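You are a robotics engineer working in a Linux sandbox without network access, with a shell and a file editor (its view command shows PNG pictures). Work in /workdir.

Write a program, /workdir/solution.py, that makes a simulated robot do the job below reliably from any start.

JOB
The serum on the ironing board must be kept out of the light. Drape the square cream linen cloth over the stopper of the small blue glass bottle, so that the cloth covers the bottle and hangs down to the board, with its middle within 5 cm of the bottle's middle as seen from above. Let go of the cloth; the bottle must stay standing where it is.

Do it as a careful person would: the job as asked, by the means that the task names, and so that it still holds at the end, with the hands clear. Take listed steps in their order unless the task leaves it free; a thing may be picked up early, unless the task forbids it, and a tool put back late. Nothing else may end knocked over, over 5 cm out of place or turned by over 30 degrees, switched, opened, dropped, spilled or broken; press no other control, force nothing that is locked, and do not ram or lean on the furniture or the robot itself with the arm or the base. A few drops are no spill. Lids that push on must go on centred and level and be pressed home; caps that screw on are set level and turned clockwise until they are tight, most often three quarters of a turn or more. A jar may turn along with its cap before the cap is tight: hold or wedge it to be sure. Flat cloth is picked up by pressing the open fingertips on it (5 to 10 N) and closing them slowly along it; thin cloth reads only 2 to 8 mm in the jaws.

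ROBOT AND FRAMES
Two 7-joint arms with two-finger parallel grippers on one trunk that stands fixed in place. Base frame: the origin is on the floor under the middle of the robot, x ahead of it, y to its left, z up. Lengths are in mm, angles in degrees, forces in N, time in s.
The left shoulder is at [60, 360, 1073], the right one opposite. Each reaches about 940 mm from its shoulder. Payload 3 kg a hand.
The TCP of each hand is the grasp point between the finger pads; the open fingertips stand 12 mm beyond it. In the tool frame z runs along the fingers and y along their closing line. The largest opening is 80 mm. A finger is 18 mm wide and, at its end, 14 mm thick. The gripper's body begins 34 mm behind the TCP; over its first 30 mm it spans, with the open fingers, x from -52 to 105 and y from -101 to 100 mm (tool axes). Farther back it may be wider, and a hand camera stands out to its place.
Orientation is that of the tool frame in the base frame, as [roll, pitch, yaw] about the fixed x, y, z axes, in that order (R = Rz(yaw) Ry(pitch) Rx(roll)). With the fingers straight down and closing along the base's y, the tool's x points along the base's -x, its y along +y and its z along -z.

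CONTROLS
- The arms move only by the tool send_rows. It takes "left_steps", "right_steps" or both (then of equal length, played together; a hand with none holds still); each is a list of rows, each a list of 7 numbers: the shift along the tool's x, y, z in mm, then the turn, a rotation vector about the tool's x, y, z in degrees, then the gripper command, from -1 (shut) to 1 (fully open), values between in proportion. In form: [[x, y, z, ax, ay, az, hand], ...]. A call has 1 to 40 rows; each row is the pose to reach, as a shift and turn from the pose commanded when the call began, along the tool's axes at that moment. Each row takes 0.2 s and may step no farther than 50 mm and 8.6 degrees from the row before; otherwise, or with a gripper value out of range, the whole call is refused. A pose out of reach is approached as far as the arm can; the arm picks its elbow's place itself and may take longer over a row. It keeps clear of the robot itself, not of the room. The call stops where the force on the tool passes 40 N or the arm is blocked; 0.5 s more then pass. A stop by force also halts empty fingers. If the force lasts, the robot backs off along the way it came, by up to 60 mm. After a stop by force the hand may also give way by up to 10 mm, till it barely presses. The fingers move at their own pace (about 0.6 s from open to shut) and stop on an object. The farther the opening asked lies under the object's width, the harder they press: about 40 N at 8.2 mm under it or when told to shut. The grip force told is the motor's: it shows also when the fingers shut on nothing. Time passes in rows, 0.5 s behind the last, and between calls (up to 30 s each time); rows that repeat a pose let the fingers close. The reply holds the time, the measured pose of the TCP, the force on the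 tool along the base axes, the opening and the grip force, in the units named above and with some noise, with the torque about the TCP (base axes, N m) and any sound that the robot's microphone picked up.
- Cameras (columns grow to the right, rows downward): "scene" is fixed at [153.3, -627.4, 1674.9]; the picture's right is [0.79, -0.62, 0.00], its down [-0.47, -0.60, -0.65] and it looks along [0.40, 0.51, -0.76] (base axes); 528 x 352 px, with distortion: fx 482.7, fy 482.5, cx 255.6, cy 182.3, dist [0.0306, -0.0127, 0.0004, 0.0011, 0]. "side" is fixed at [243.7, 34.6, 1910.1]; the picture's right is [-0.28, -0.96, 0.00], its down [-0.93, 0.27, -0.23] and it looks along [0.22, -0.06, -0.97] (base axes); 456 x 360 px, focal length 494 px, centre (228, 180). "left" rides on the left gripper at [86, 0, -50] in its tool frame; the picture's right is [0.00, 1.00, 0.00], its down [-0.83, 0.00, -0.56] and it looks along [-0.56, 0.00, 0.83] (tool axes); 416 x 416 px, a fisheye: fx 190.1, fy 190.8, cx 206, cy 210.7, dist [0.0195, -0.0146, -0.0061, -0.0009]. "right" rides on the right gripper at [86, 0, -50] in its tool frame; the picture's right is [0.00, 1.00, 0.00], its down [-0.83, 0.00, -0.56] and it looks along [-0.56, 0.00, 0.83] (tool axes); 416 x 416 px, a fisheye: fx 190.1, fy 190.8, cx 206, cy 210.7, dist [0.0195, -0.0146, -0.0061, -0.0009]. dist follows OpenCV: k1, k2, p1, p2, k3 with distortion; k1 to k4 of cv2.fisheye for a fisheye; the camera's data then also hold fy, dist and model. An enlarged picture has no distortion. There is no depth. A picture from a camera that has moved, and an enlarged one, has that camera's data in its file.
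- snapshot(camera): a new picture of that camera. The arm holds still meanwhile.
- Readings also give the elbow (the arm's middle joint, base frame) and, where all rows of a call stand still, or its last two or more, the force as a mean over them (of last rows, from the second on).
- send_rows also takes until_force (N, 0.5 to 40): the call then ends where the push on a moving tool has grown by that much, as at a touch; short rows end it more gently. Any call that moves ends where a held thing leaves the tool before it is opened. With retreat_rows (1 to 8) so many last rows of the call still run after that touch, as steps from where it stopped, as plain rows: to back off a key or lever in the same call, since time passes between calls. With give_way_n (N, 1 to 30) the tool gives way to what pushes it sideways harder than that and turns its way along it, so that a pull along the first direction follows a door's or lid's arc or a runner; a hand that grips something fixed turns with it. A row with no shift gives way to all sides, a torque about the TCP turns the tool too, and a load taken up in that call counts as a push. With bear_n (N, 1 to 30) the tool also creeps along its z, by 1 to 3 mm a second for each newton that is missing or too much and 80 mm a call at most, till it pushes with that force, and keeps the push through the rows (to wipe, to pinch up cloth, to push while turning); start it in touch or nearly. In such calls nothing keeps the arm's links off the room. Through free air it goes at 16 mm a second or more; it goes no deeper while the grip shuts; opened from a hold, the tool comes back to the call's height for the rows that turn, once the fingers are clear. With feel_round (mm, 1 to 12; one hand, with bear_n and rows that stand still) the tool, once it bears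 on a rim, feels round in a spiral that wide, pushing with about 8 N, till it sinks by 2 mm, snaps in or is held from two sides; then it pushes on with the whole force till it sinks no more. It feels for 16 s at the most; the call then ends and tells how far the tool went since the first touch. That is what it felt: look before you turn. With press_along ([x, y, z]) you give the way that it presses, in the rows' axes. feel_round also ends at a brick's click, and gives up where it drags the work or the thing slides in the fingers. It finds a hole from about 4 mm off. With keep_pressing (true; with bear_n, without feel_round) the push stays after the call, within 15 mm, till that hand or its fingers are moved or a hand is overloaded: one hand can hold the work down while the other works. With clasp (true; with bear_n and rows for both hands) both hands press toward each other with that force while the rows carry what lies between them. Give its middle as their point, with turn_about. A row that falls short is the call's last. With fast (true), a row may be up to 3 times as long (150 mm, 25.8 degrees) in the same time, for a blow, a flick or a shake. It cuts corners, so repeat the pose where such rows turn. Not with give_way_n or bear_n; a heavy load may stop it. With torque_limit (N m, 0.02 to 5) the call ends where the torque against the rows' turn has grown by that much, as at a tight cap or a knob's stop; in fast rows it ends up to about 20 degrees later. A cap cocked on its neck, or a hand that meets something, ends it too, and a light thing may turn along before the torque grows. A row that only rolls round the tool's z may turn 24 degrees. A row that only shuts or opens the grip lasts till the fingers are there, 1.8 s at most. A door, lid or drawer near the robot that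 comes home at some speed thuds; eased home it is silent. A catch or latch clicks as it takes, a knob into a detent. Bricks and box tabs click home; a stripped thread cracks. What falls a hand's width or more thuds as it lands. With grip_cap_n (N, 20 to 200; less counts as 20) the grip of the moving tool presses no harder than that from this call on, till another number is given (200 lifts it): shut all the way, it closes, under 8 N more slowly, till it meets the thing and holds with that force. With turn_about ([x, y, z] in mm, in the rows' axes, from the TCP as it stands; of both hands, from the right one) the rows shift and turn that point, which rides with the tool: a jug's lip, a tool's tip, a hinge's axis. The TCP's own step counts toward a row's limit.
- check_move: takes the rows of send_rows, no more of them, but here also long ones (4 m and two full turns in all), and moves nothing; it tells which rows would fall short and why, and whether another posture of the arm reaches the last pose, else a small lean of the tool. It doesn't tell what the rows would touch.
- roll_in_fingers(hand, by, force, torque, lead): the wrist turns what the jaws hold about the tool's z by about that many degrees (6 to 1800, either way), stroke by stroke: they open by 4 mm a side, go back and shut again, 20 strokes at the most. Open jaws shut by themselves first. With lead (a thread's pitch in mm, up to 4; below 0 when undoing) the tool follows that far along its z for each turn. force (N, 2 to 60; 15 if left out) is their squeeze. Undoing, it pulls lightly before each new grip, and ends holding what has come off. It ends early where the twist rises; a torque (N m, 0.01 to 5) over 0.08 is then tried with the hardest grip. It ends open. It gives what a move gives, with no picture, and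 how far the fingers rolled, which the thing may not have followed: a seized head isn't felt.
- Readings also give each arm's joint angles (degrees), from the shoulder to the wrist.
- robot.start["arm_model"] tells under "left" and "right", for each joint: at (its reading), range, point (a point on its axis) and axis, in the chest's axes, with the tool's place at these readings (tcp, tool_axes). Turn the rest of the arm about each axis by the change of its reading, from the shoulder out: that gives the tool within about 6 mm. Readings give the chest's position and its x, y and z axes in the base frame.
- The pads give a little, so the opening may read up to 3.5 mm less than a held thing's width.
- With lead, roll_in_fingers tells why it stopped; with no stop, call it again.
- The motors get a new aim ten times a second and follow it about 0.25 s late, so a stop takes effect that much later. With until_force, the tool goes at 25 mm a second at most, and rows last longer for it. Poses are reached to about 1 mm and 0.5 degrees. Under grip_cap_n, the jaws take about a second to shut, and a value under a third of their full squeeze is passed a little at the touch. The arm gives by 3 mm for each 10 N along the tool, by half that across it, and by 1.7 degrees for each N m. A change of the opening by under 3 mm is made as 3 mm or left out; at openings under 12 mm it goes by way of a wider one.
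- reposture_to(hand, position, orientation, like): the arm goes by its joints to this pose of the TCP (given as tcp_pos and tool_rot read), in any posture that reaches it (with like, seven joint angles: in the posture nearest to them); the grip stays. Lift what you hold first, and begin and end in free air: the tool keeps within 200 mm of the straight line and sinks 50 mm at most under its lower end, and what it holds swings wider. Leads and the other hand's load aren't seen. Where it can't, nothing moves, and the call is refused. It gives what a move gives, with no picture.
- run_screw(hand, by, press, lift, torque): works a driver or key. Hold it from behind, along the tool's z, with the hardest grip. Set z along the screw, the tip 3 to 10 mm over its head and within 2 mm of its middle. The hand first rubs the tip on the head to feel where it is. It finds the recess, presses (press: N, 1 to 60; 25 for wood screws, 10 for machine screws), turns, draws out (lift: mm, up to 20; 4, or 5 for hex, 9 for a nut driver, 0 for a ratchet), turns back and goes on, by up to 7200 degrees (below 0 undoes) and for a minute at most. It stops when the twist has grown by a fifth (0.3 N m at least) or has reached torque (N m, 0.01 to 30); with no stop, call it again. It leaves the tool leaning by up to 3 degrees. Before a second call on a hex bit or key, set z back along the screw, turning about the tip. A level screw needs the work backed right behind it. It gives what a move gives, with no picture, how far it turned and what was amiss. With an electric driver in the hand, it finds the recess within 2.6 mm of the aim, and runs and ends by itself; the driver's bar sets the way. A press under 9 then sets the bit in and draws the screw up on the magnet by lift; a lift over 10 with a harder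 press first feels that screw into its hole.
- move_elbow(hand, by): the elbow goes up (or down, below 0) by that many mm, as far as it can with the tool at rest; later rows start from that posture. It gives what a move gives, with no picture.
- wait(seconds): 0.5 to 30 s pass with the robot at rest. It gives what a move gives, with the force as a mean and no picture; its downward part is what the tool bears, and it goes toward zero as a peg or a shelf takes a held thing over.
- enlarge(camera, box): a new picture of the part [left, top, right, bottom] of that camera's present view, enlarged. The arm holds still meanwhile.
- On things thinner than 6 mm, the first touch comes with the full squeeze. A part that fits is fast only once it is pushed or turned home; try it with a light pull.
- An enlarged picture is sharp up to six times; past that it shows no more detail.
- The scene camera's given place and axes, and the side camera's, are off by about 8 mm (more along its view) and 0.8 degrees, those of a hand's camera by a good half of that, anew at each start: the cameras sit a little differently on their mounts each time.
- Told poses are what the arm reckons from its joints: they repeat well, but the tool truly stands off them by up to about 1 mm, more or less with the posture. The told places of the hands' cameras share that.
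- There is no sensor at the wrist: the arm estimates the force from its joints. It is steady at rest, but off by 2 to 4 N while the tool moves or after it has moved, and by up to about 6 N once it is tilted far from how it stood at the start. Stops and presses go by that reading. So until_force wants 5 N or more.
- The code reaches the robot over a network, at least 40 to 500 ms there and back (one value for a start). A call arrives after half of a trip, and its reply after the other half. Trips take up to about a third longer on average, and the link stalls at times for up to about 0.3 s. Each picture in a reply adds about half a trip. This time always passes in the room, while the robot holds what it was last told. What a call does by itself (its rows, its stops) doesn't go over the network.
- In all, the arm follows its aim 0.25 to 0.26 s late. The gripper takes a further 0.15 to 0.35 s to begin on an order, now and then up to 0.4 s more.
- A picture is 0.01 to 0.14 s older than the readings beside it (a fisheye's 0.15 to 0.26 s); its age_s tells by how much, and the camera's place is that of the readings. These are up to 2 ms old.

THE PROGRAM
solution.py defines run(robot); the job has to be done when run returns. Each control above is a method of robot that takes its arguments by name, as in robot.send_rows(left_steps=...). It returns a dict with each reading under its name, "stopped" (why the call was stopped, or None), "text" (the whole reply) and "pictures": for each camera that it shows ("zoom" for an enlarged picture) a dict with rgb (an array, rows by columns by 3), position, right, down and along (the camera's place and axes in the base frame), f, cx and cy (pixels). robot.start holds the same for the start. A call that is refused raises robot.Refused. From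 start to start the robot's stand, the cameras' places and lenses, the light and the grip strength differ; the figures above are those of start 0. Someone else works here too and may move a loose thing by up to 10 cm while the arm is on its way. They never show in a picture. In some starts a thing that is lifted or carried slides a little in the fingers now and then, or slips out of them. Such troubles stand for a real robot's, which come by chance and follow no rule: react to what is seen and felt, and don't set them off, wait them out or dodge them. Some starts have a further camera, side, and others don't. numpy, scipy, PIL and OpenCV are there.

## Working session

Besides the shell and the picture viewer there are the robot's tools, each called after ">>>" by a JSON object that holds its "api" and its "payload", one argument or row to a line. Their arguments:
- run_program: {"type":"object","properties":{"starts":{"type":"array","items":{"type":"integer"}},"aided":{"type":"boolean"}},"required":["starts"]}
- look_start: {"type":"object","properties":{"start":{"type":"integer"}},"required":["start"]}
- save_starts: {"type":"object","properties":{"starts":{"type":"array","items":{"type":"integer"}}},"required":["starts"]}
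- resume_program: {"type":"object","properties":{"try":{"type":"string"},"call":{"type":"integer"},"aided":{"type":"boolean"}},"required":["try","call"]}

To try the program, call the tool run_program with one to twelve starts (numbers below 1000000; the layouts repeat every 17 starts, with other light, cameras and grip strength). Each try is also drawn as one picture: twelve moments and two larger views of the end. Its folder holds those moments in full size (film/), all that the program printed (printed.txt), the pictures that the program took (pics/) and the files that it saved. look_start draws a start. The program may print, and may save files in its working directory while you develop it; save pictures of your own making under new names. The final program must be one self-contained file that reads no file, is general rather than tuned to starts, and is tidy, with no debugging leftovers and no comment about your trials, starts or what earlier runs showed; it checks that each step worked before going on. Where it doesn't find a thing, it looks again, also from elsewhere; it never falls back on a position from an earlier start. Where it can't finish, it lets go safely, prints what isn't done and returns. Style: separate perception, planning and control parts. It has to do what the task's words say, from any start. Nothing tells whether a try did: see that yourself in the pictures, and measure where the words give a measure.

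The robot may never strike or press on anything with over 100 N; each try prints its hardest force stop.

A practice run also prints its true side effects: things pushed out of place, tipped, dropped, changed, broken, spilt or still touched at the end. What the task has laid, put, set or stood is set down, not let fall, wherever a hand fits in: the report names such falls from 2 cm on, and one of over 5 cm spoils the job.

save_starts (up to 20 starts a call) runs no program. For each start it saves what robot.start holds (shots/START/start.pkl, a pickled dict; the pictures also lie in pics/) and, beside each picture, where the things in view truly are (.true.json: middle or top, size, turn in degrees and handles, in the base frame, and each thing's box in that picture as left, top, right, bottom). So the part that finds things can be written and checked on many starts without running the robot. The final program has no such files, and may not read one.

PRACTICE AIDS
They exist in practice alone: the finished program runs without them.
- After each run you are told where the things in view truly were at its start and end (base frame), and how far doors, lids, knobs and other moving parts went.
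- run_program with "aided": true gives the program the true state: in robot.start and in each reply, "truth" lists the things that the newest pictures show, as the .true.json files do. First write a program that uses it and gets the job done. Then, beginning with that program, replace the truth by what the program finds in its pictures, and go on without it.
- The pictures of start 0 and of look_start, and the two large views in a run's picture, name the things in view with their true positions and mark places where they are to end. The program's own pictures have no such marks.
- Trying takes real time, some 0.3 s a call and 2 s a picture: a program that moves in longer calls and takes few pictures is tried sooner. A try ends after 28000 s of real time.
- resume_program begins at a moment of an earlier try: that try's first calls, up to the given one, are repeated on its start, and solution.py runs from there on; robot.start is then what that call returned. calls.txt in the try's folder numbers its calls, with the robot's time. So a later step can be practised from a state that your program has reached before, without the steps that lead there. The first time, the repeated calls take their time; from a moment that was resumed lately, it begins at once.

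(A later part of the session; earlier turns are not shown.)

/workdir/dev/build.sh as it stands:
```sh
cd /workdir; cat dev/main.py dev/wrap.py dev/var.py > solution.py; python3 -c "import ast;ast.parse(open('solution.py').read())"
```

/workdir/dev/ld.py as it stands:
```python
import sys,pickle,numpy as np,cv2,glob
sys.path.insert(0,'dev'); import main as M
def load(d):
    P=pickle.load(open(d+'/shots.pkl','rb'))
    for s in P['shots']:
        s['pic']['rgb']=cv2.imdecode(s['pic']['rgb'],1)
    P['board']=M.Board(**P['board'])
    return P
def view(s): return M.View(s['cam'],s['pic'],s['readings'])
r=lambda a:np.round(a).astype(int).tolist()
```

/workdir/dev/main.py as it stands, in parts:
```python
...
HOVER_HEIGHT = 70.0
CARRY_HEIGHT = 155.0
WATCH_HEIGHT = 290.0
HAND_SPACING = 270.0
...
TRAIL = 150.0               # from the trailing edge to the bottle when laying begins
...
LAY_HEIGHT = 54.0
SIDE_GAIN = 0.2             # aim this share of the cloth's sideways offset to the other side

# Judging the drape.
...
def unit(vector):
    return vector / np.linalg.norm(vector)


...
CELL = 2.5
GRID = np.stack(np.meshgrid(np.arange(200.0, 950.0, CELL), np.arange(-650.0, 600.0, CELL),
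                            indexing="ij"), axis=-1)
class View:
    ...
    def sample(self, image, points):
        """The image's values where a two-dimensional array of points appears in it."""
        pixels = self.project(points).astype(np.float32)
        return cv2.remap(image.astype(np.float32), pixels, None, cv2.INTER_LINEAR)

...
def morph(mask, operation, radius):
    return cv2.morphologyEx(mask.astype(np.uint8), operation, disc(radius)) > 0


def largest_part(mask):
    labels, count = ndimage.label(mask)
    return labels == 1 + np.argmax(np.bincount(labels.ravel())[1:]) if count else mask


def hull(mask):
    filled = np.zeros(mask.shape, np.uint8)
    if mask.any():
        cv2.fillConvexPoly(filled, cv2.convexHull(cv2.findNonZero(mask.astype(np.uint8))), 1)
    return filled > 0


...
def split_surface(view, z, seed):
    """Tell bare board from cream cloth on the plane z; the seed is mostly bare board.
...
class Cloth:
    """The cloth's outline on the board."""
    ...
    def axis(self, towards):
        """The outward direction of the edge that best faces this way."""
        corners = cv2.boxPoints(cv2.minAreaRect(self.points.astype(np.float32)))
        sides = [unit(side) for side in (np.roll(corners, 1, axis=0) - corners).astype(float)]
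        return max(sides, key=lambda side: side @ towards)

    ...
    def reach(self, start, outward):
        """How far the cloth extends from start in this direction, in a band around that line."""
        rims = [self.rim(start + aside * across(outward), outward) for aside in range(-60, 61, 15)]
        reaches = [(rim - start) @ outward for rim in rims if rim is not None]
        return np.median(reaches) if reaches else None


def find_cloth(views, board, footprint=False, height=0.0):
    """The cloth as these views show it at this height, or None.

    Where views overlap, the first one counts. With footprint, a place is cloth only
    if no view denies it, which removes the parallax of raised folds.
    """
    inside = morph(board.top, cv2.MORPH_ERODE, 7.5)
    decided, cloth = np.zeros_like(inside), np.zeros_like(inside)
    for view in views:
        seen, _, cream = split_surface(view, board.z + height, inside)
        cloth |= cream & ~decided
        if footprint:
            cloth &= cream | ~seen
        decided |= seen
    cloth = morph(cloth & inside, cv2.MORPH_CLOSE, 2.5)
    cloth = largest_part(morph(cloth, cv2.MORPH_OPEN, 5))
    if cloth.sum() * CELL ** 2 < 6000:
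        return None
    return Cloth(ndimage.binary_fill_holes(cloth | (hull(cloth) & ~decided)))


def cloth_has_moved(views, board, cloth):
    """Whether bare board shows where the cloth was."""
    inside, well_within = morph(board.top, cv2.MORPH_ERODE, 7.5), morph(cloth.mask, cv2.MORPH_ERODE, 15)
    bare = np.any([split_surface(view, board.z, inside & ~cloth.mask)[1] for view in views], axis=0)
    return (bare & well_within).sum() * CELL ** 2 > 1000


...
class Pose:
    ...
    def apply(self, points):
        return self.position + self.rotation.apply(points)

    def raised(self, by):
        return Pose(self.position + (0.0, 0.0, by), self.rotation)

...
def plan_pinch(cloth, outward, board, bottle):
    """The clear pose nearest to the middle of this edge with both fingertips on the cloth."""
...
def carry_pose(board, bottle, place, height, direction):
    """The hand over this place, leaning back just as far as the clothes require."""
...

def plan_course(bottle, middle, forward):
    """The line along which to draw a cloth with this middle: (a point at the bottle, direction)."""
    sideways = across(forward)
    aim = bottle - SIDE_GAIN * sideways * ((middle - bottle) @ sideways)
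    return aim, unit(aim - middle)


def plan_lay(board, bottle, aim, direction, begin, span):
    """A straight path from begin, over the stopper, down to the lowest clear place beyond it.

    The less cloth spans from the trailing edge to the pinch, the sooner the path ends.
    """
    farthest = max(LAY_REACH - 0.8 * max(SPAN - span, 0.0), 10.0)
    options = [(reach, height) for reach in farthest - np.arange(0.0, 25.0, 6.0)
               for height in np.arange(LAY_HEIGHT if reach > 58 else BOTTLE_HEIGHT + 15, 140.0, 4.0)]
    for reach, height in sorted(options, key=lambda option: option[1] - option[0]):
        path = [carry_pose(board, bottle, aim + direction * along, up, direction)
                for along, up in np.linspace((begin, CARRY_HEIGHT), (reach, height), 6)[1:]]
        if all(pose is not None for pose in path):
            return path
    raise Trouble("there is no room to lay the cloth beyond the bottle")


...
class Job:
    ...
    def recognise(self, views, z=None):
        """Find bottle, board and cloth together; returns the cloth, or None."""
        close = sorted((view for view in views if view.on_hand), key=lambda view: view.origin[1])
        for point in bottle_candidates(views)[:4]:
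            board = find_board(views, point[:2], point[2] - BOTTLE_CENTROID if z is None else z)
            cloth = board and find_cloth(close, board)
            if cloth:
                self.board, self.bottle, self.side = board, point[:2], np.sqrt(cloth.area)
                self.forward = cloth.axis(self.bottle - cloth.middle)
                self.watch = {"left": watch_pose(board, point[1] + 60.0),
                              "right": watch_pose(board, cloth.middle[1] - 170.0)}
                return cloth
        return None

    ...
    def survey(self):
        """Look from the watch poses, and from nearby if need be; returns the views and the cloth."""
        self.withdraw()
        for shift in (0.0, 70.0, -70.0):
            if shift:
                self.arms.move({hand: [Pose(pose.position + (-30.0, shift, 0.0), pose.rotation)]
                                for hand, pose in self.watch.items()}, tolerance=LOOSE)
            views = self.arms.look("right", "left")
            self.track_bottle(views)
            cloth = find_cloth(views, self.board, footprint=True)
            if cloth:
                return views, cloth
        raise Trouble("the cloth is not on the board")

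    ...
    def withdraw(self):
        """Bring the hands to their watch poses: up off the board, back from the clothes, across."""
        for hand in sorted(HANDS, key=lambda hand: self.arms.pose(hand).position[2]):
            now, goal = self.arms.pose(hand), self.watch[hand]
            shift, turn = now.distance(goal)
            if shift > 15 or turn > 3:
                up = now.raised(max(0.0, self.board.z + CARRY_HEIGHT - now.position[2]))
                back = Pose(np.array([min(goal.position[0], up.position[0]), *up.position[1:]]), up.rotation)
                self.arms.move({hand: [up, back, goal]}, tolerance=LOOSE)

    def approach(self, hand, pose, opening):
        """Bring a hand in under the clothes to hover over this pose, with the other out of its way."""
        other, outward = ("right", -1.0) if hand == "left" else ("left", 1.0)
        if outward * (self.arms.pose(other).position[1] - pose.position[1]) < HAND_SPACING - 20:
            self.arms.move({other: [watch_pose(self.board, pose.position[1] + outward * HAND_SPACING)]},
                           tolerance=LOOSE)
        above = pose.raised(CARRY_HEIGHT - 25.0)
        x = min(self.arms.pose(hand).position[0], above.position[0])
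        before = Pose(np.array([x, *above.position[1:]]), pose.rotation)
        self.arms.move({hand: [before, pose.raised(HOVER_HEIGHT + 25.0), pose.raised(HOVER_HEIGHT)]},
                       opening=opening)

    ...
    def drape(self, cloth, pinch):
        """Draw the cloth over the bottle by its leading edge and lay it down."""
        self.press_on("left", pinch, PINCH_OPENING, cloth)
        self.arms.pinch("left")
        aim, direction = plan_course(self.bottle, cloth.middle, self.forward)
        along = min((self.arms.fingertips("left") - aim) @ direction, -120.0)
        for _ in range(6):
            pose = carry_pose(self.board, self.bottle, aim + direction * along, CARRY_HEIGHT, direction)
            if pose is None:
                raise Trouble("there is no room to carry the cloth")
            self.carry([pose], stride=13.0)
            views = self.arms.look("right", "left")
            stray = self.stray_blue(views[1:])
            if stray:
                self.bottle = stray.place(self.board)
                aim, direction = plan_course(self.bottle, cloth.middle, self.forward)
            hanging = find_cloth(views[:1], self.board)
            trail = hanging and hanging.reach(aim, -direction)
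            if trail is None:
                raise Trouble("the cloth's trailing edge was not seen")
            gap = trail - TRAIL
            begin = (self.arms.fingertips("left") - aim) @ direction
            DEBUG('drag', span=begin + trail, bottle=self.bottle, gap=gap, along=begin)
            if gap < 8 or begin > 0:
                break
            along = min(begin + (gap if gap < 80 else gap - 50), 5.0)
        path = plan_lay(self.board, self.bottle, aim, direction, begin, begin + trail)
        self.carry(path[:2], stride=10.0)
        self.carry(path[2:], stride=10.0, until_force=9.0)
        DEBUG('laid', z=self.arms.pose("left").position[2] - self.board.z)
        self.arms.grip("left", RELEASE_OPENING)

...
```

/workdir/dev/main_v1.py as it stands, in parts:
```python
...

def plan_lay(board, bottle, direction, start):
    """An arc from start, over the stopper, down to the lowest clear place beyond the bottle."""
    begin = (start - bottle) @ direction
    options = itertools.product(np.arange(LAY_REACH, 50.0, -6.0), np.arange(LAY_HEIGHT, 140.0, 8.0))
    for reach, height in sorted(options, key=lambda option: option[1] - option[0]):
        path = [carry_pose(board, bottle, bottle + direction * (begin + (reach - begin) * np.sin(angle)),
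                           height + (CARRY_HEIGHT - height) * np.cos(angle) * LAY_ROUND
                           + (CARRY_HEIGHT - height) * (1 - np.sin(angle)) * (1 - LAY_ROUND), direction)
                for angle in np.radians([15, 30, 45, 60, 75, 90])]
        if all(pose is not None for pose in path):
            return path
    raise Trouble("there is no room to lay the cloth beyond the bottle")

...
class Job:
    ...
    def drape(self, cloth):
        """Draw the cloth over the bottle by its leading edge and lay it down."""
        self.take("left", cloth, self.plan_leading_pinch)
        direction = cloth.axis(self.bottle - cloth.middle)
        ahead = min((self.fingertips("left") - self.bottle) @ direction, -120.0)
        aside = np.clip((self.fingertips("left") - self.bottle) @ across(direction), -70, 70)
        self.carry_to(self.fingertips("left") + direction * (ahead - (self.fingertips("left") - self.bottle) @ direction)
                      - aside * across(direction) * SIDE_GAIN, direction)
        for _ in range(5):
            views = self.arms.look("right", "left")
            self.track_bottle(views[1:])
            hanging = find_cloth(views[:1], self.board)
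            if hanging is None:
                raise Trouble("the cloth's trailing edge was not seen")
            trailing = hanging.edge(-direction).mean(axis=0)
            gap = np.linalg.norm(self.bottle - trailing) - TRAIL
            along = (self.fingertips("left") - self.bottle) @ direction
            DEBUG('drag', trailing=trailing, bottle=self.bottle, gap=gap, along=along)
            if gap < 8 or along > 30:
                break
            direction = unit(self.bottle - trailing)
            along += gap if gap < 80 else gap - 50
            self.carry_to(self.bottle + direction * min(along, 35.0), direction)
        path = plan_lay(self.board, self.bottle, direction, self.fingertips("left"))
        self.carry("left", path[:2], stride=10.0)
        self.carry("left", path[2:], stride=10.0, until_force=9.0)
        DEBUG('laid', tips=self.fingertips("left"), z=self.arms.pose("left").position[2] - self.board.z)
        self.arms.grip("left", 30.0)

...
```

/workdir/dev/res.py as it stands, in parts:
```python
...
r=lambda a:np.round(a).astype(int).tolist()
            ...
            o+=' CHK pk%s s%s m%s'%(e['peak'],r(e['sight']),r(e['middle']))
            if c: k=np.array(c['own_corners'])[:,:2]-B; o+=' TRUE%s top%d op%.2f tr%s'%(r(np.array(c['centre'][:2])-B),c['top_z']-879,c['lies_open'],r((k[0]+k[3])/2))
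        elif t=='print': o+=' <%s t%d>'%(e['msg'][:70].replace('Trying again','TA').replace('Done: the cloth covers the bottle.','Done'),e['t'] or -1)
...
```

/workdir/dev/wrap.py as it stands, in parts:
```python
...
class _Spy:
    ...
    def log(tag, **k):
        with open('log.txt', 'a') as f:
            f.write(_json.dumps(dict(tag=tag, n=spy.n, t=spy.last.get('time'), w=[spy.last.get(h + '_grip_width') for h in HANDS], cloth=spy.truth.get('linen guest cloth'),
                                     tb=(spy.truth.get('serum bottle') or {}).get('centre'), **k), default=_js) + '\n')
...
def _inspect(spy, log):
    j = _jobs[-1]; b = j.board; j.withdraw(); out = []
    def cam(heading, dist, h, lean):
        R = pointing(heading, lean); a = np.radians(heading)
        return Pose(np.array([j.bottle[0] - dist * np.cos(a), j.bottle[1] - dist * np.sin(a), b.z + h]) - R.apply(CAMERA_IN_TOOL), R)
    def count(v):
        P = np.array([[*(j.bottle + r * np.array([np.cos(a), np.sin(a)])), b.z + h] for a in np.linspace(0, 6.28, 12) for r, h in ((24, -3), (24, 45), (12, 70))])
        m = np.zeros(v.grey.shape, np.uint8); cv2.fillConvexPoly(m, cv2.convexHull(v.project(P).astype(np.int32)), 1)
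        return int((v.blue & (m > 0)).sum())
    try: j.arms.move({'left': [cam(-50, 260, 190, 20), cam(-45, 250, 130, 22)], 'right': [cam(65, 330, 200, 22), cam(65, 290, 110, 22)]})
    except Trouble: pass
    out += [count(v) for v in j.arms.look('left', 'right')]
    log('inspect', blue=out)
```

>>> {"api": "run_program", "payload": {
  "starts": [122,123,128,133,134,135,136,137,138,139,140,141],
  "aided": true
}}

```text
start 122: the program ran to its end; ended at 67 s after 44 calls; force stops 0; side effects: none; picture: runs/010_start122/film.png
truly, at the start (base frame, mm): linen guest cloth middle [530.0, -87.0, 880.0], its own corners [[670.0, -227.0, 880.0], [670.0, 53.0, 880.0], [390.0, 53.0, 880.0], [390.0, -227.0, 880.0]], 100% lying open; ironing board top top [530.0, -87.0, 879.0], turned -90.0 degrees; serum cap middle [490.0, 150.0, 938.0], turned 90.0 degrees; serum bottle middle [490.0, 150.0, 901.0], turned 90.0 degrees; iron heat dial middle [515.0, 359.0, 939.0], turned to 0.0 degrees (shut 0.0, open 270.0); iron middle [530.0, 359.0, 936.0], turned -180.0 degrees; deodorant cap middle [560.0, -380.0, 969.0], turned 90.0 degrees; deodorant stick middle [560.0, -380.0, 919.0], turned 90.0 degrees; ironing board middle [530.0, -199.0, 439.0], turned -90.0 degrees; t-shirt on a hanger middle [623.0, -57.0, 1496.0], turned 89.0 degrees; blouse on a hanger middle [560.0, -66.0, 1545.0], turned 91.0 degrees
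truly, at the end (base frame, mm): linen guest cloth middle [470.0, 160.0, 907.0], its own corners [[576.0, 82.0, 880.0], [506.0, 213.0, 883.0], [415.0, 247.0, 880.0], [393.0, 32.0, 880.0]], 46% lying open; ironing board top top [530.0, -87.0, 879.0], turned -90.0 degrees; serum cap middle [490.0, 150.0, 938.0], turned 90.0 degrees; iron heat dial middle [515.0, 359.0, 939.0], turned to 0.0 degrees (shut 0.0, open 270.0); serum bottle middle [490.0, 150.0, 901.0], turned 90.0 degrees; iron middle [530.0, 359.0, 936.0], turned -180.0 degrees; ironing board middle [530.0, -199.0, 439.0], turned -90.0 degrees; deodorant cap middle [560.0, -380.0, 969.0], turned 90.0 degrees; deodorant stick middle [560.0, -380.0, 919.0], turned 90.0 degrees
truly, parts that move: iron heat dial turns from 0 (shut) to 270 (open) degrees: 0 at the start, 0 to 0 on the way, 0 at the end

start 123: the program ran to its end; ended at 87 s after 45 calls; force stops 0; side effects: none; picture: runs/010_start123/film.png
truly, at the start (base frame, mm): linen guest cloth middle [530.0, -138.0, 880.0], its own corners [[670.0, -277.0, 880.0], [670.0, 2.0, 880.0], [390.0, 3.0, 880.0], [390.0, -277.0, 880.0]], 100% lying open; ironing board top top [530.0, -137.0, 879.0], turned -90.0 degrees; iron heat dial middle [515.0, 309.0, 939.0], turned to 0.0 degrees (shut 0.0, open 270.0); serum cap middle [490.0, 100.0, 938.0], turned 90.0 degrees; iron middle [530.0, 309.0, 936.0], turned -180.0 degrees; serum bottle middle [490.0, 100.0, 901.0], turned 90.0 degrees; deodorant cap middle [560.0, -430.0, 969.0], turned 90.0 degrees; deodorant stick middle [560.0, -430.0, 919.0], turned 90.0 degrees; ironing board middle [530.0, -250.0, 439.0], turned -90.0 degrees; iron plug middle [938.0, 309.0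, 920.0], turned -90.0 degrees
truly, at the end (base frame, mm): linen guest cloth middle [480.0, 105.0, 909.0], its own corners [[540.0, -14.0, 880.0], [541.0, 126.0, 886.0], [379.0, 145.0, 889.0], [468.0, -34.0, 880.0]], 44% lying open; ironing board top top [530.0, -137.0, 879.0], turned -90.0 degrees; serum cap middle [490.0, 100.0, 938.0], turned 90.0 degrees; iron heat dial middle [515.0, 309.0, 939.0], turned to 0.0 degrees (shut 0.0, open 270.0); serum bottle middle [490.0, 100.0, 901.0], turned 90.0 degrees; iron middle [530.0, 309.0, 936.0], turned -180.0 degrees; ironing board middle [530.0, -250.0, 439.0], turned -90.0 degrees; deodorant cap middle [560.0, -430.0, 969.0], turned 90.0 degrees; deodorant stick middle [560.0, -430.0, 919.0], turned 90.0 degrees
truly, parts that move: iron heat dial turns from 0 (shut) to 270 (open) degrees: 0 at the start, 0 to 0 on the way, 0 at the end

start 128: the program ran to its end; ended at 71 s after 44 calls; force stops 0; side effects: none; picture: runs/010_start128/film.png
truly, at the start (base frame, mm): linen guest cloth middle [530.0, -88.0, 880.0], its own corners [[670.0, -227.0, 880.0], [670.0, 52.0, 880.0], [390.0, 53.0, 880.0], [390.0, -227.0, 880.0]], 100% lying open; ironing board top top [530.0, -87.0, 879.0], turned -90.0 degrees; serum cap middle [490.0, 150.0, 938.0], turned 90.0 degrees; iron heat dial middle [515.0, 359.0, 939.0], turned to 0.0 degrees (shut 0.0, open 270.0); serum bottle middle [490.0, 150.0, 901.0], turned 90.0 degrees; deodorant cap middle [560.0, -380.0, 969.0], turned 90.0 degrees; iron middle [530.0, 359.0, 936.0], turned -180.0 degrees; deodorant stick middle [560.0, -380.0, 919.0], turned 90.0 degrees; ironing board middle [530.0, -200.0, 439.0], turned -90.0 degrees
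truly, at the end (base frame, mm): linen guest cloth middle [478.0, 161.0, 905.0], its own corners [[585.0, 57.0, 880.0], [562.0, 213.0, 880.0], [410.0, 232.0, 892.0], [412.0, 30.0, 880.0]], 50% lying open; ironing board top top [530.0, -87.0, 879.0], turned -90.0 degrees; serum cap middle [490.0, 150.0, 938.0], turned 90.0 degrees; iron heat dial middle [515.0, 359.0, 939.0], turned to 0.0 degrees (shut 0.0, open 270.0); serum bottle middle [490.0, 150.0, 901.0], turned 90.0 degrees; iron middle [530.0, 359.0, 936.0], turned -180.0 degrees; ironing board middle [530.0, -200.0, 439.0], turned -90.0 degrees; deodorant cap middle [560.0, -380.0, 969.0], turned 90.0 degrees; deodorant stick middle [560.0, -380.0, 919.0], turned 90.0 degrees
truly, parts that move: iron heat dial turns from 0 (shut) to 270 (open) degrees: 0 at the start, 0 to 0 on the way, 0 at the end

start 133: the program ran to its end; ended at 69 s after 43 calls; force stops 0; side effects: none; picture: runs/010_start133/film.png
truly, at the start (base frame, mm): linen guest cloth middle [580.0, -137.0, 880.0], its own corners [[720.0, -277.0, 880.0], [720.0, 3.0, 880.0], [440.0, 3.0, 880.0], [440.0, -277.0, 880.0]], 100% lying open; ironing board top top [580.0, -137.0, 879.0], turned -90.0 degrees; serum cap middle [540.0, 100.0, 938.0], turned 90.0 degrees; iron heat dial middle [565.0, 309.0, 939.0], turned to 0.0 degrees (shut 0.0, open 270.0); serum bottle middle [540.0, 100.0, 901.0], turned 90.0 degrees; iron middle [580.0, 309.0, 936.0], turned -180.0 degrees; deodorant cap middle [610.0, -430.0, 969.0], turned 90.0 degrees; deodorant stick middle [610.0, -430.0, 919.0], turned 90.0 degrees; ironing board middle [580.0, -249.0, 439.0], turned -90.0 degrees; blouse on a hanger middle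 [610.0, -116.0, 1545.0], turned 91.0 degrees; t-shirt on a hanger middle [673.0, -107.0, 1496.0], turned 89.0 degrees
truly, at the end (base frame, mm): linen guest cloth middle [538.0, 99.0, 905.0], its own corners [[655.0, -6.0, 880.0], [550.0, 156.0, 881.0], [452.0, 199.0, 880.0], [481.0, -45.0, 880.0]], 59% lying open; ironing board top top [580.0, -137.0, 879.0], turned -90.0 degrees; serum cap middle [540.0, 100.0, 938.0], turned 90.0 degrees; serum bottle middle [540.0, 100.0, 901.0], turned 90.0 degrees; iron heat dial middle [565.0, 309.0, 939.0], turned to 0.0 degrees (shut 0.0, open 270.0); iron middle [580.0, 309.0, 936.0], turned -180.0 degrees; ironing board middle [580.0, -249.0, 439.0], turned -90.0 degrees; deodorant cap middle [610.0, -430.0, 969.0], turned 90.0 degrees; deodorant stick middle [610.0, -430.0, 919.0], turned 90.0 degrees
truly, parts that move: iron heat dial turns from 0 (shut) to 270 (open) degrees: 0 at the start, 0 to 0 on the way, 0 at the end

start 134: the program ran to its end; ended at 66 s after 45 calls; force stops 0; side effects: none; picture: runs/010_start134/film.png
truly, at the start (base frame, mm): linen guest cloth middle [530.0, -137.0, 880.0], its own corners [[670.0, -277.0, 880.0], [670.0, 3.0, 880.0], [390.0, 3.0, 880.0], [390.0, -277.0, 880.0]], 100% lying open; ironing board top top [530.0, -137.0, 879.0], turned -90.0 degrees; serum cap middle [490.0, 100.0, 938.0], turned 90.0 degrees; iron heat dial middle [515.0, 309.0, 939.0], turned to 0.0 degrees (shut 0.0, open 270.0); serum bottle middle [490.0, 100.0, 901.0], turned 90.0 degrees; iron middle [530.0, 309.0, 936.0], turned -180.0 degrees; deodorant cap middle [560.0, -430.0, 969.0], turned 90.0 degrees; ironing board middle [530.0, -249.0, 439.0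], turned -90.0 degrees; deodorant stick middle [560.0, -430.0, 919.0], turned 90.0 degrees
truly, at the end (base frame, mm): linen guest cloth middle [480.0, 112.0, 906.0], its own corners [[591.0, -2.0, 880.0], [550.0, 218.0, 889.0], [411.0, 174.0, 893.0], [412.0, -26.0, 880.0]], 56% lying open; ironing board top top [530.0, -137.0, 879.0], turned -90.0 degrees; iron heat dial middle [515.0, 309.0, 939.0], turned to 0.0 degrees (shut 0.0, open 270.0); iron middle [530.0, 309.0, 936.0], turned -180.0 degrees; ironing board middle [530.0, -249.0, 439.0], turned -90.0 degrees; deodorant cap middle [560.0, -430.0, 969.0], turned 90.0 degrees; deodorant stick middle [560.0, -430.0, 919.0], turned 90.0 degrees
truly, parts that move: iron heat dial turns from 0 (shut) to 270 (open) degrees: 0 at the start, 0 to 0 on the way, 0 at the end

start 135: the program ran to its end; ended at 70 s after 44 calls; force stops 0; side effects: none; picture: runs/010_start135/film.png
truly, at the start (base frame, mm): linen guest cloth middle [580.0, -137.0, 880.0], its own corners [[720.0, -277.0, 880.0], [720.0, 3.0, 880.0], [440.0, 3.0, 880.0], [440.0, -277.0, 880.0]], 100% lying open; ironing board top top [580.0, -137.0, 879.0], turned -90.0 degrees; iron heat dial middle [565.0, 309.0, 939.0], turned to 0.0 degrees (shut 0.0, open 270.0); iron middle [580.0, 309.0, 936.0], turned -180.0 degrees; serum cap middle [540.0, 100.0, 938.0], turned 90.0 degrees; serum bottle middle [540.0, 100.0, 901.0], turned 90.0 degrees; deodorant cap middle [610.0, -430.0, 969.0], turned 90.0 degrees; deodorant stick middle [610.0, -430.0, 919.0], turned 90.0 degrees; ironing board middle [580.0, -249.0, 439.0], turned -90.0 degrees; iron plug middle [987.0, 309.0, 920.0], turned -90.0 degrees
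truly, at the end (base frame, mm): linen guest cloth middle [531.0, 101.0, 907.0], its own corners [[652.0, 3.0, 880.0], [580.0, 217.0, 880.0], [437.0, 154.0, 880.0], [453.0, -31.0, 880.0]], 53% lying open; ironing board top top [580.0, -137.0, 879.0], turned -90.0 degrees; serum cap middle [540.0, 100.0, 938.0], turned 90.0 degrees; iron heat dial middle [565.0, 309.0, 939.0], turned to 0.0 degrees (shut 0.0, open 270.0); serum bottle middle [540.0, 100.0, 901.0], turned 90.0 degrees; iron middle [580.0, 309.0, 936.0], turned -180.0 degrees; ironing board middle [580.0, -249.0, 439.0], turned -90.0 degrees; deodorant cap middle [610.0, -430.0, 969.0], turned 90.0 degrees; deodorant stick middle [610.0, -430.0, 919.0], turned 90.0 degrees
truly, parts that move: iron heat dial turns from 0 (shut) to 270 (open) degrees: 0 at the start, 0 to 0 on the way, 0 at the end

start 136: the program ran to its end; ended at 61 s after 43 calls; force stops 0; side effects: none; picture: runs/010_start136/film.png
truly, at the start (base frame, mm): linen guest cloth middle [530.0, -88.0, 880.0], its own corners [[670.0, -227.0, 880.0], [670.0, 52.0, 880.0], [390.0, 53.0, 880.0], [390.0, -227.0, 880.0]], 100% lying open; ironing board top top [530.0, -87.0, 879.0], turned -90.0 degrees; serum cap middle [490.0, 150.0, 938.0], turned 90.0 degrees; serum bottle middle [490.0, 150.0, 901.0], turned 90.0 degrees; iron heat dial middle [515.0, 359.0, 939.0], turned to 0.0 degrees (shut 0.0, open 270.0); iron middle [530.0, 359.0, 936.0], turned -180.0 degrees; deodorant cap middle [560.0, -380.0, 969.0], turned 90.0 degrees; deodorant stick middle [560.0, -380.0, 919.0], turned 90.0 degrees; ironing board middle [530.0, -200.0, 439.0], turned -90.0 degrees
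truly, at the end (base frame, mm): linen guest cloth middle [485.0, 154.0, 905.0], its own corners [[614.0, 58.0, 880.0], [507.0, 251.0, 880.0], [425.0, 240.0, 880.0], [419.0, 7.0, 880.0]], 60% lying open; ironing board top top [530.0, -87.0, 879.0], turned -90.0 degrees; serum cap middle [490.0, 150.0, 938.0], turned 90.0 degrees; iron heat dial middle [515.0, 359.0, 939.0], turned to 0.0 degrees (shut 0.0, open 270.0); serum bottle middle [490.0, 150.0, 901.0], turned 90.0 degrees; iron middle [530.0, 359.0, 936.0], turned -180.0 degrees; ironing board middle [530.0, -200.0, 439.0], turned -90.0 degrees; deodorant cap middle [560.0, -380.0, 969.0], turned 90.0 degrees; deodorant stick middle [560.0, -380.0, 919.0], turned 90.0 degrees
truly, parts that move: iron heat dial turns from 0 (shut) to 270 (open) degrees: 0 at the start, 0 to 0 on the way, 0 at the end

start 137: the program ran to its end; ended at 74 s after 43 calls; force stops 0; side effects: none; picture: runs/010_start137/film.png
truly, at the start (base frame, mm): linen guest cloth middle [530.0, -138.0, 880.0], its own corners [[670.0, -277.0, 880.0], [670.0, 2.0, 880.0], [390.0, 3.0, 880.0], [390.0, -277.0, 880.0]], 100% lying open; ironing board top top [530.0, -137.0, 879.0], turned -90.0 degrees; iron heat dial middle [515.0, 309.0, 939.0], turned to 0.0 degrees (shut 0.0, open 270.0); serum cap middle [490.0, 100.0, 938.0], turned 90.0 degrees; iron middle [530.0, 309.0, 936.0], turned -180.0 degrees; serum bottle middle [490.0, 100.0, 901.0], turned 90.0 degrees; deodorant cap middle [560.0, -430.0, 969.0], turned 90.0 degrees; deodorant stick middle [560.0, -430.0, 919.0], turned 90.0 degrees; ironing board middle [530.0, -250.0, 439.0], turned -90.0 degrees
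truly, at the end (base frame, mm): linen guest cloth middle [483.0, 96.0, 906.0], its own corners [[619.0, 2.0, 880.0], [469.0, 199.0, 880.0], [361.0, 150.0, 880.0], [427.0, -51.0, 880.0]], 60% lying open; ironing board top top [530.0, -137.0, 879.0], turned -90.0 degrees; serum cap middle [490.0, 100.0, 938.0], turned 90.0 degrees; iron heat dial middle [515.0, 309.0, 939.0], turned to 0.0 degrees (shut 0.0, open 270.0); serum bottle middle [490.0, 100.0, 901.0], turned 90.0 degrees; iron middle [530.0, 309.0, 936.0], turned -180.0 degrees; ironing board middle [530.0, -250.0, 439.0], turned -90.0 degrees; deodorant cap middle [560.0, -430.0, 969.0], turned 90.0 degrees; deodorant stick middle [560.0, -430.0, 919.0], turned 90.0 degrees
truly, parts that move: iron heat dial turns from 0 (shut) to 270 (open) degrees: 0 at the start, 0 to 0 on the way, 0 at the end

start 138: the program ran to its end; ended at 80 s after 43 calls; force stops 0; side effects: none; picture: runs/010_start138/film.png
truly, at the start (base frame, mm): linen guest cloth middle [580.0, -138.0, 880.0], its own corners [[720.0, -277.0, 880.0], [720.0, 2.0, 880.0], [440.0, 3.0, 880.0], [440.0, -277.0, 880.0]], 100% lying open; ironing board top top [580.0, -137.0, 879.0], turned -90.0 degrees; iron heat dial middle [565.0, 309.0, 939.0], turned to 0.0 degrees (shut 0.0, open 270.0); iron middle [580.0, 309.0, 936.0], turned -180.0 degrees; serum cap middle [540.0, 100.0, 938.0], turned 90.0 degrees; serum bottle middle [540.0, 100.0, 901.0], turned 90.0 degrees; deodorant cap middle [610.0, -430.0, 969.0], turned 90.0 degrees; ironing board middle [580.0, -250.0, 439.0], turned -90.0 degrees; deodorant stick middle [610.0, -430.0, 919.0], turned 90.0 degrees; iron plug middle [988.0, 309.0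, 920.0], turned -90.0 degrees
truly, at the end (base frame, mm): linen guest cloth middle [525.0, 108.0, 908.0], its own corners [[663.0, 24.0, 880.0], [503.0, 223.0, 883.0], [407.0, 142.0, 880.0], [460.0, -33.0, 880.0]], 58% lying open; ironing board top top [580.0, -137.0, 879.0], turned -90.0 degrees; serum cap middle [540.0, 100.0, 938.0], turned 90.0 degrees; iron heat dial middle [565.0, 309.0, 939.0], turned to 0.0 degrees (shut 0.0, open 270.0); serum bottle middle [540.0, 100.0, 901.0], turned 90.0 degrees; iron middle [580.0, 309.0, 936.0], turned -180.0 degrees; ironing board middle [580.0, -250.0, 439.0], turned -90.0 degrees; deodorant cap middle [610.0, -430.0, 969.0], turned 90.0 degrees; deodorant stick middle [610.0, -430.0, 919.0], turned 90.0 degrees
truly, parts that move: iron heat dial turns from 0 (shut) to 270 (open) degrees: 0 at the start, 0 to 0 on the way, 0 at the end

start 139: the program ran to its end; ended at 64 s after 43 calls; force stops 0; side effects: none; picture: runs/010_start139/film.png
truly, at the start (base frame, mm): linen guest cloth middle [530.0, -88.0, 880.0], its own corners [[670.0, -227.0, 880.0], [670.0, 52.0, 880.0], [390.0, 53.0, 880.0], [390.0, -227.0, 880.0]], 100% lying open; ironing board top top [530.0, -87.0, 879.0], turned -90.0 degrees; iron heat dial middle [515.0, 359.0, 939.0], turned to 0.0 degrees (shut 0.0, open 270.0); deodorant cap middle [560.0, -380.0, 969.0], turned 90.0 degrees; deodorant stick middle [560.0, -380.0, 919.0], turned 90.0 degrees; iron middle [530.0, 359.0, 936.0], turned -180.0 degrees; ironing board middle [530.0, -200.0, 439.0], turned -90.0 degrees; serum cap middle [490.0, 150.0, 938.0], turned 90.0 degrees; serum bottle middle [490.0, 150.0, 901.0], turned 90.0 degrees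; iron plug middle [938.0, 359.0, 920.0], turned -90.0 degrees
truly, at the end (base frame, mm): linen guest cloth middle [471.0, 161.0, 906.0], its own corners [[588.0, 57.0, 880.0], [493.0, 277.0, 880.0], [404.0, 238.0, 881.0], [398.0, 12.0, 880.0]], 59% lying open; ironing board top top [530.0, -87.0, 879.0], turned -90.0 degrees; serum cap middle [490.0, 150.0, 938.0], turned 90.0 degrees; iron heat dial middle [515.0, 359.0, 939.0], turned to 0.0 degrees (shut 0.0, open 270.0); serum bottle middle [490.0, 150.0, 901.0], turned 90.0 degrees; iron middle [530.0, 359.0, 936.0], turned -180.0 degrees; ironing board middle [530.0, -200.0, 439.0], turned -90.0 degrees; deodorant cap middle [560.0, -380.0, 969.0], turned 90.0 degrees; deodorant stick middle [560.0, -380.0, 919.0], turned 90.0 degrees
truly, parts that move: iron heat dial turns from 0 (shut) to 270 (open) degrees: 0 at the start, 0 to 0 on the way, 0 at the end

start 140: the program ran to its end; ended at 58 s after 42 calls; force stops 0; side effects: none; picture: runs/010_start140/film.png
truly, at the start (base frame, mm): linen guest cloth middle [530.0, -137.0, 880.0], its own corners [[670.0, -277.0, 880.0], [670.0, 3.0, 880.0], [390.0, 3.0, 880.0], [390.0, -277.0, 880.0]], 100% lying open; ironing board top top [530.0, -137.0, 879.0], turned -90.0 degrees; serum cap middle [490.0, 100.0, 938.0], turned 90.0 degrees; iron heat dial middle [515.0, 309.0, 939.0], turned to 0.0 degrees (shut 0.0, open 270.0); serum bottle middle [490.0, 100.0, 901.0], turned 90.0 degrees; deodorant cap middle [560.0, -430.0, 969.0], turned 90.0 degrees; iron middle [530.0, 309.0, 936.0], turned -180.0 degrees; deodorant stick middle [560.0, -430.0, 919.0], turned 90.0 degrees; ironing board middle [530.0, -249.0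, 439.0], turned -90.0 degrees; t-shirt on a hanger middle [623.0, -107.0, 1496.0], turned 89.0 degrees; blouse on a hanger middle [560.0, -116.0, 1545.0], turned 91.0 degrees; shirt on a hanger middle [771.0, -100.0, 1465.0], turned 88.0 degrees
truly, at the end (base frame, mm): linen guest cloth middle [477.0, 102.0, 906.0], its own corners [[614.0, 25.0, 880.0], [499.0, 252.0, 886.0], [357.0, 117.0, 880.0], [411.0, -45.0, 880.0]], 54% lying open; ironing board top top [530.0, -137.0, 879.0], turned -90.0 degrees; serum cap middle [490.0, 100.0, 938.0], turned 90.0 degrees; iron heat dial middle [515.0, 309.0, 939.0], turned to 0.0 degrees (shut 0.0, open 270.0); serum bottle middle [490.0, 100.0, 901.0], turned 90.0 degrees; iron middle [530.0, 309.0, 936.0], turned -180.0 degrees; ironing board middle [530.0, -249.0, 439.0], turned -90.0 degrees; deodorant cap middle [560.0, -430.0, 969.0], turned 90.0 degrees; deodorant stick middle [560.0, -430.0, 919.0], turned 90.0 degrees
truly, parts that move: iron heat dial turns from 0 (shut) to 270 (open) degrees: 0 at the start, 0 to 0 on the way, 0 at the end

start 141: the program ran to its end; ended at 72 s after 43 calls; force stops 0; side effects: none; picture: runs/010_start141/film.png
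truly, at the start (base frame, mm): linen guest cloth middle [580.0, -137.0, 880.0], its own corners [[720.0, -277.0, 880.0], [720.0, 3.0, 880.0], [440.0, 3.0, 880.0], [440.0, -277.0, 880.0]], 100% lying open; ironing board top top [580.0, -137.0, 879.0], turned -90.0 degrees; iron heat dial middle [565.0, 309.0, 939.0], turned to 0.0 degrees (shut 0.0, open 270.0); serum cap middle [540.0, 100.0, 938.0], turned 90.0 degrees; iron middle [580.0, 309.0, 936.0], turned -180.0 degrees; serum bottle middle [540.0, 100.0, 901.0], turned 90.0 degrees; deodorant cap middle [610.0, -430.0, 969.0], turned 90.0 degrees; deodorant stick middle [610.0, -430.0, 919.0], turned 90.0 degrees; ironing board middle [580.0, -249.0, 439.0], turned -90.0 degrees; iron plug middle [987.0, 309.0, 920.0], turned -90.0 degrees
truly, at the end (base frame, mm): linen guest cloth middle [520.0, 107.0, 907.0], its own corners [[660.0, 26.0, 880.0], [505.0, 155.0, 885.0], [417.0, 120.0, 880.0], [457.0, -36.0, 880.0]], 53% lying open; ironing board top top [580.0, -137.0, 879.0], turned -90.0 degrees; serum cap middle [540.0, 100.0, 938.0], turned 90.0 degrees; iron heat dial middle [565.0, 309.0, 939.0], turned to 0.0 degrees (shut 0.0, open 270.0); serum bottle middle [540.0, 100.0, 901.0], turned 90.0 degrees; iron middle [580.0, 309.0, 936.0], turned -180.0 degrees; ironing board middle [580.0, -249.0, 439.0], turned -90.0 degrees; deodorant cap middle [610.0, -430.0, 969.0], turned 90.0 degrees; deodorant stick middle [610.0, -430.0, 919.0], turned 90.0 degrees
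truly, parts that move: iron heat dial turns from 0 (shut) to 270 (open) degrees: 0 at the start, 0 to 0 on the way, 0 at the end
```

```bash
cd /workdir; python3 dev/res.py 010 | cut -c1-500
```

```text
122 [140.9,72.1,0.5]
   #14 R z1 a0.95  h[31,-151] d(-162 s124) d(-67 s123) d(-16 s123) be[-2,2] laid z66 CHK pk62.0 s[] m[-30,10] TRUE[-20,10] top77 op0.46 tr[-6,-93] <Done t61> blue[0,0]
123 [162.9,68.3,0.4]
   #15 R z1 a0.90  h[31,-164] d(-175 s113) d(-98 s112) d(-50 s114) be[-3,4] laid z66 CHK pk62.0 s[] m[-16,10] TRUE[-10,5] top81 op0.44 tr[14,-124] <Done t81> blue[0,0]
128 [153.7,79.7,0.2]
   #14 R z1 a1.00  h[32,-154] d(-161 s123) d(-79 s118) d(-35 s120) be[-1,0] laid z65 CHK pk74.0 s[] m[-23,14] TRUE[-12,11] top80 op0.50 tr[8,-106] <Done t65> blue[0,0]
133 [161.2,69.8,0.2]
   #13 R z1 a0.95  h[28,-146] d(-146 s109) d(-101 s111) d(-50 s111) be[-1,-4] laid z66 CHK pk68.0 s[] m[-16,9] TRUE[-2,-1] top78 op0.59 tr[28,-126] <Done t64> blue[0,0]
134 [158.9,79.1,0.2]
   #15 R z1 a0.98  h[37,-154] d(-160 s118) d(-90 s120) d(-38 s121) be[3,2] laid z65 CHK pk70.0 s[] m[-18,14] TRUE[-10,12] top78 op0.56 tr[12,-114] <Done t62> blue[0,0]
135 [159.9,69.6,0.1]
   #14 R z2 a0.96  h[38,-151] d(-159 s123) d(-85 s115) d(-45 s114) be[-2,2] laid z65 CHK pk66.0 s[] m[-10,-3] TRUE[-9,1] top81 op0.53 tr[12,-114] <Done t65> blue[0,0]
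136 [151.4,71.1,0.1]
   #13 R z2 a1.01  h[41,-141] d(-149 s112) d(-89 s109) d(-41 s106) be[4,2] laid z65 CHK pk68.0 s[] m[-12,8] TRUE[-5,4] top76 op0.60 tr[26,-118] <Done t57> blue[0,0]
137 [164.8,69.8,0.1]
   #13 R z1 a0.91  h[34,-138] d(-146 s113) d(-101 s112) d(-52 s110) be[-3,1] laid z65 CHK pk62.0 s[] m[-16,-2] TRUE[-7,-4] top76 op0.60 tr[33,-124] <Done t68> blue[0,0]
138 [149.9,71.7,0.4]
   #13 R z1 a0.94  h[33,-144] d(-157 s114) d(-86 s113) d(-36 s112) be[1,6] laid z64 CHK pk70.0 s[] m[-28,11] TRUE[-15,8] top75 op0.58 tr[22,-104] <Done t74> blue[0,0]
139 [160.3,76.8,0.4]
   #13 R z1 a0.97  h[32,-142] d(-154 s120) d(-89 s116) d(-43 s121) be[-6,3] laid z65 CHK pk66.0 s[] m[-24,17] TRUE[-19,11] top76 op0.59 tr[3,-116] <Done t59> blue[0,0]
140 [148.2,72.9,0.3]
   #12 R z1 a0.99  h[34,-146] d(-152 s106) d(-91 s105) d(-42 s105) be[-2,-2] laid z65 CHK pk68.0 s[] m[-11,3] TRUE[-13,2] top76 op0.54 tr[22,-110] <Done t54> blue[0,0]
141 [143.6,79.0,0.4]
   #13 R z1 a0.99  h[35,-146] d(-152 s109) d(-84 s111) d(-31 s113) be[2,-2] laid z64 CHK pk66.0 s[] m[-23,1] TRUE[-20,7] top78 op0.53 tr[18,-105] <Done t67> blue[0,0]
```

```bash
cd /workdir; cat > dev/ends.py <<'E'
import sys; sys.path.insert(0,'dev')
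from ld import *
tiles=[]
for d in sorted(glob.glob(f'runs/{sys.argv[1]}_*')):
    P=load(d); row=[]
    S=P['shots']; T=np.array(S[0]['truth']['serum bottle']['centre']) if S[0]['truth'] else np.r_[P['bottle'],901]
    for s in [S[int(k)] for k in sys.argv[2].split(',')]:
        v=view(s); a=M.unit(T+(0,0,10)-v.origin); rt=M.unit(np.cross(a,(0,0,1))); dn=np.cross(a,rt); D=np.linalg.norm(T-v.origin)
        g=np.stack(np.meshgrid(np.linspace(-170,170,170),np.linspace(-130,130,130)),-1)
        pts=v.origin+a*D+g[...,:1]*rt+g[...,1:]*dn
        row.append(np.stack([v.sample(s['pic']['rgb'][...,k],pts) for k in (2,1,0)],-1).astype(np.uint8))
    im=np.hstack(row).copy(); cv2.putText(im,d.split('start')[1],(2,12),0,0.45,(0,255,255),1); tiles.append(im)
while len(tiles)%2: tiles.append(tiles[0]*0)
cv2.imwrite('/tmp/a.png',np.vstack([np.hstack(tiles[i:i+2]) for i in range(0,len(tiles),2)]))
E
python3 dev/ends.py 010 -4,-3,-2,-1
```

```text
(no output)
```

View /tmp/a.png

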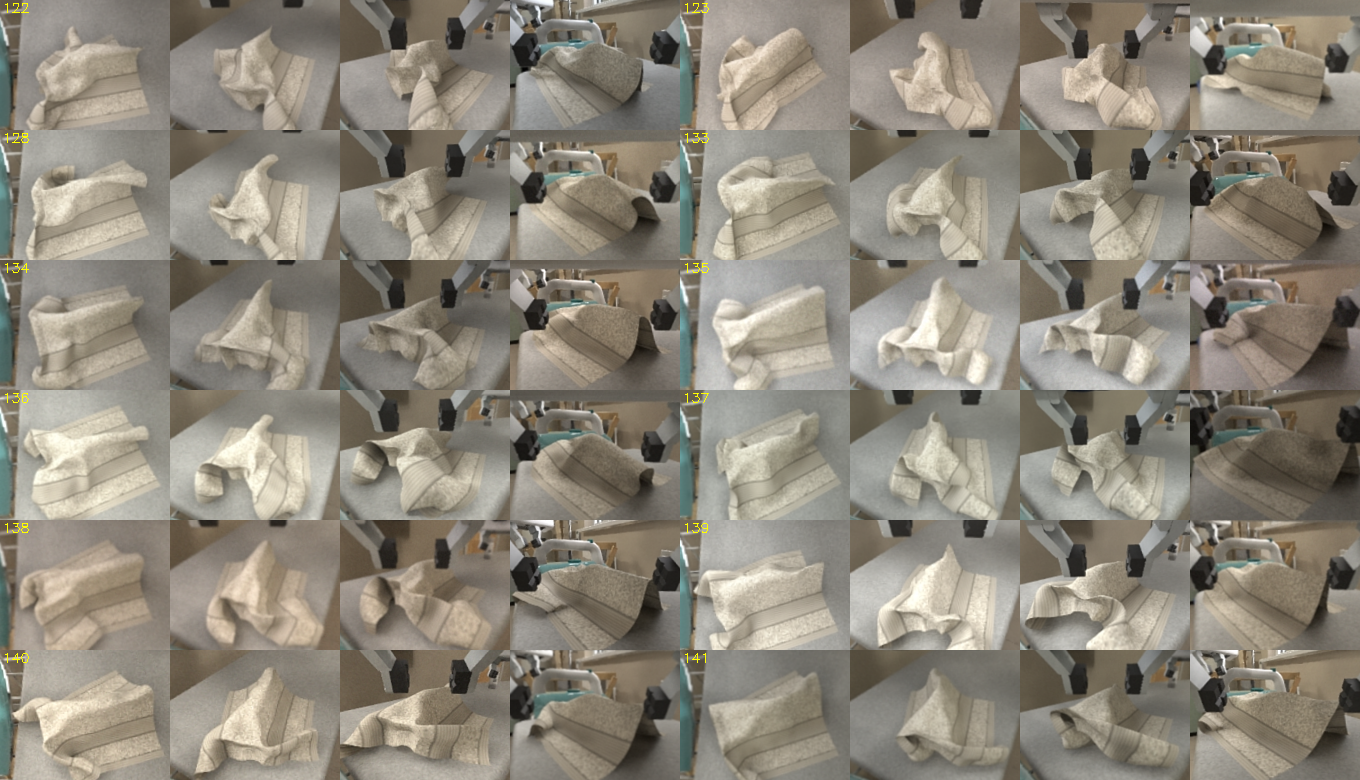

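```bash
cd /workdir; python3 - <<'E'
s=open('dev/main.py').read()
def rep(a,b,n=1):
    global s
    assert s.count(a)==n,(s.count(a),a); s=s.replace(a,b)
def between(a,b,new):
    global s
    i=s.index(a); j=s.index(b,i); s=s[:i]+new+s[j:]
between("def find_cloth(","def cloth_has_moved",'''def find_cloth(views, board, height=0.0):
    """The cloth's outline at this height, or None; each place is judged by the nearest camera."""
    inside = morph(board.top, cv2.MORPH_ERODE, 7.5)
    cloth, nearest = np.zeros_like(inside), np.full(inside.shape, np.inf)
    for view in views:
        seen, _, cream = split_surface(view, board.z + height, inside)
        distance = np.where(seen, np.linalg.norm(GRID - view.origin[:2], axis=-1), np.inf)
        cloth = np.where(distance < nearest, cream, cloth)
        nearest = np.minimum(nearest, distance)
    cloth = morph(cloth & inside, cv2.MORPH_CLOSE, 2.5)
    cloth = largest_part(morph(cloth, cv2.MORPH_OPEN, 5))
    if cloth.sum() * CELL ** 2 < 6000:
        return None
    return Cloth(ndimage.binary_fill_holes(cloth | (hull(cloth) & np.isinf(nearest))))


''')
rep(", footprint=True","",2)
rep('''        close = sorted((view for view in views if view.on_hand), key=lambda view: view.origin[1])
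''','''        close = [view for view in views if view.on_hand]
''')
between("def plan_course(","def plan_lay","")
rep("SIDE_GAIN = 0.2             # aim this share of the cloth's sideways offset to the other side\n","")
rep("def plan_lay(board, bottle, aim, direction","def plan_lay(board, bottle, direction")
rep("carry_pose(board, bottle, aim + direction","carry_pose(board, bottle, bottle + direction")
rep("aim, direction = plan_course(self.bottle, cloth.middle, self.forward)","direction = unit(self.bottle - cloth.middle)",2)
rep("- aim) @","- self.bottle) @",2); rep("aim + direction * along, CARRY","self.bottle + direction * along, CARRY"); rep("reach(aim,","reach(self.bottle,"); rep("self.bottle, aim, direction","self.bottle, direction")
rep("self.board.z + CARRY_HEIGHT - now","self.board.z + CLEAR_HEIGHT - now"); rep("pose.raised(CARRY_HEIGHT - 25.0)","pose.raised(CLEAR_HEIGHT - 25.0)")
rep("CARRY_HEIGHT = 155.0\n","CLEAR_HEIGHT = 155.0        # over the things on the board and under the clothes\nCARRY_HEIGHT = 155.0\n")
open('dev/main.py','w').write(s)
s=open('dev/res.py').read()
rep("op%.2f tr%s'%(","op%.2f w%d tr%s'%("); rep("c['lies_open'],","c['lies_open'],np.linalg.norm(k[0]-k[3]),")
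open('dev/res.py','w').write(s)
s=open('dev/wrap.py').read()
rep("'right': [cam(65, 330, 200, 22), cam(65, 290, 110, 22)]","'right': [cam(75, 330, 200, 22), cam(80, 300, 100, 25)]")
open('dev/wrap.py','w').write(s)
E
cat > /tmp/t2.py <<'E'
import sys; sys.path.insert(0,'dev')
from ld import *
import json
E={}
for d in sorted(glob.glob('runs/010_*'))+sorted(glob.glob('runs/008_*')):
    P=load(d); B=P['board']; L=[json.loads(l) for l in open(d+'/log.txt')]
    n=[e['n'] for e in L if e['tag']=='check'][0]; S=[s for s in P['shots'] if s['n']<=n][-4:]; V=[view(s) for s in S[:2]]
    T=np.array(S[-1]['truth']['linen guest cloth']['centre'][:2])
    for h in (0,10,20):
        E.setdefault((d[5:8],h),[]).append(M.GRID[M.hull(M.find_cloth(V,B,height=h).mask)].mean(0)-T)
    if '010' in d:
        n=[e['n'] for e in L if e['tag']=='round'][0]; S=[s for s in P['shots'] if s['n']<=n][-2:]; c=M.find_cloth([view(s) for s in S],B)
        T=np.array(S[-1]['truth']['linen guest cloth']['centre'][:2]); p=M.plan_pinch(c,c.axis(np.array([0,1.])),B,P['bottle'])
        E.setdefault('pinch',[]).append(p.apply((0,0,12))[:2]-T); E.setdefault('area',[]).append([np.sqrt(c.area),0])
for k,e in E.items(): e=np.array(e); print(k,r(e.mean(0)),r(e.std(0)),r(e.min(0)),r(e.max(0)))
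E
python3 /tmp/t2.py; cat > dev/var.py <<'E'
def _variant(rng, spy):
    return dict(INSPECT=True, CARRY_HEIGHT=float(rng.uniform(100, 140)), TRAIL=float(rng.uniform(150, 175)))
E
sh dev/build.sh
```

```text
('010', 0) [4, -21] [4, 6] [-2, -34] [12, -9]
('010', 10) [1, -19] [4, 6] [-5, -31] [8, -7]
('010', 20) [-2, -16] [4, 6] [-8, -29] [5, -5]
pinch [-1, 97] [4, 4] [-8, 91] [6, 104]
area [278, 0] [3, 0] [272, 0] [282, 0]
('008', 0) [12, -21] [8, 5] [-1, -28] [25, -13]
('008', 10) [8, -19] [7, 5] [-5, -27] [19, -11]
('008', 20) [3, -17] [7, 5] [-9, -25] [14, -9]
```

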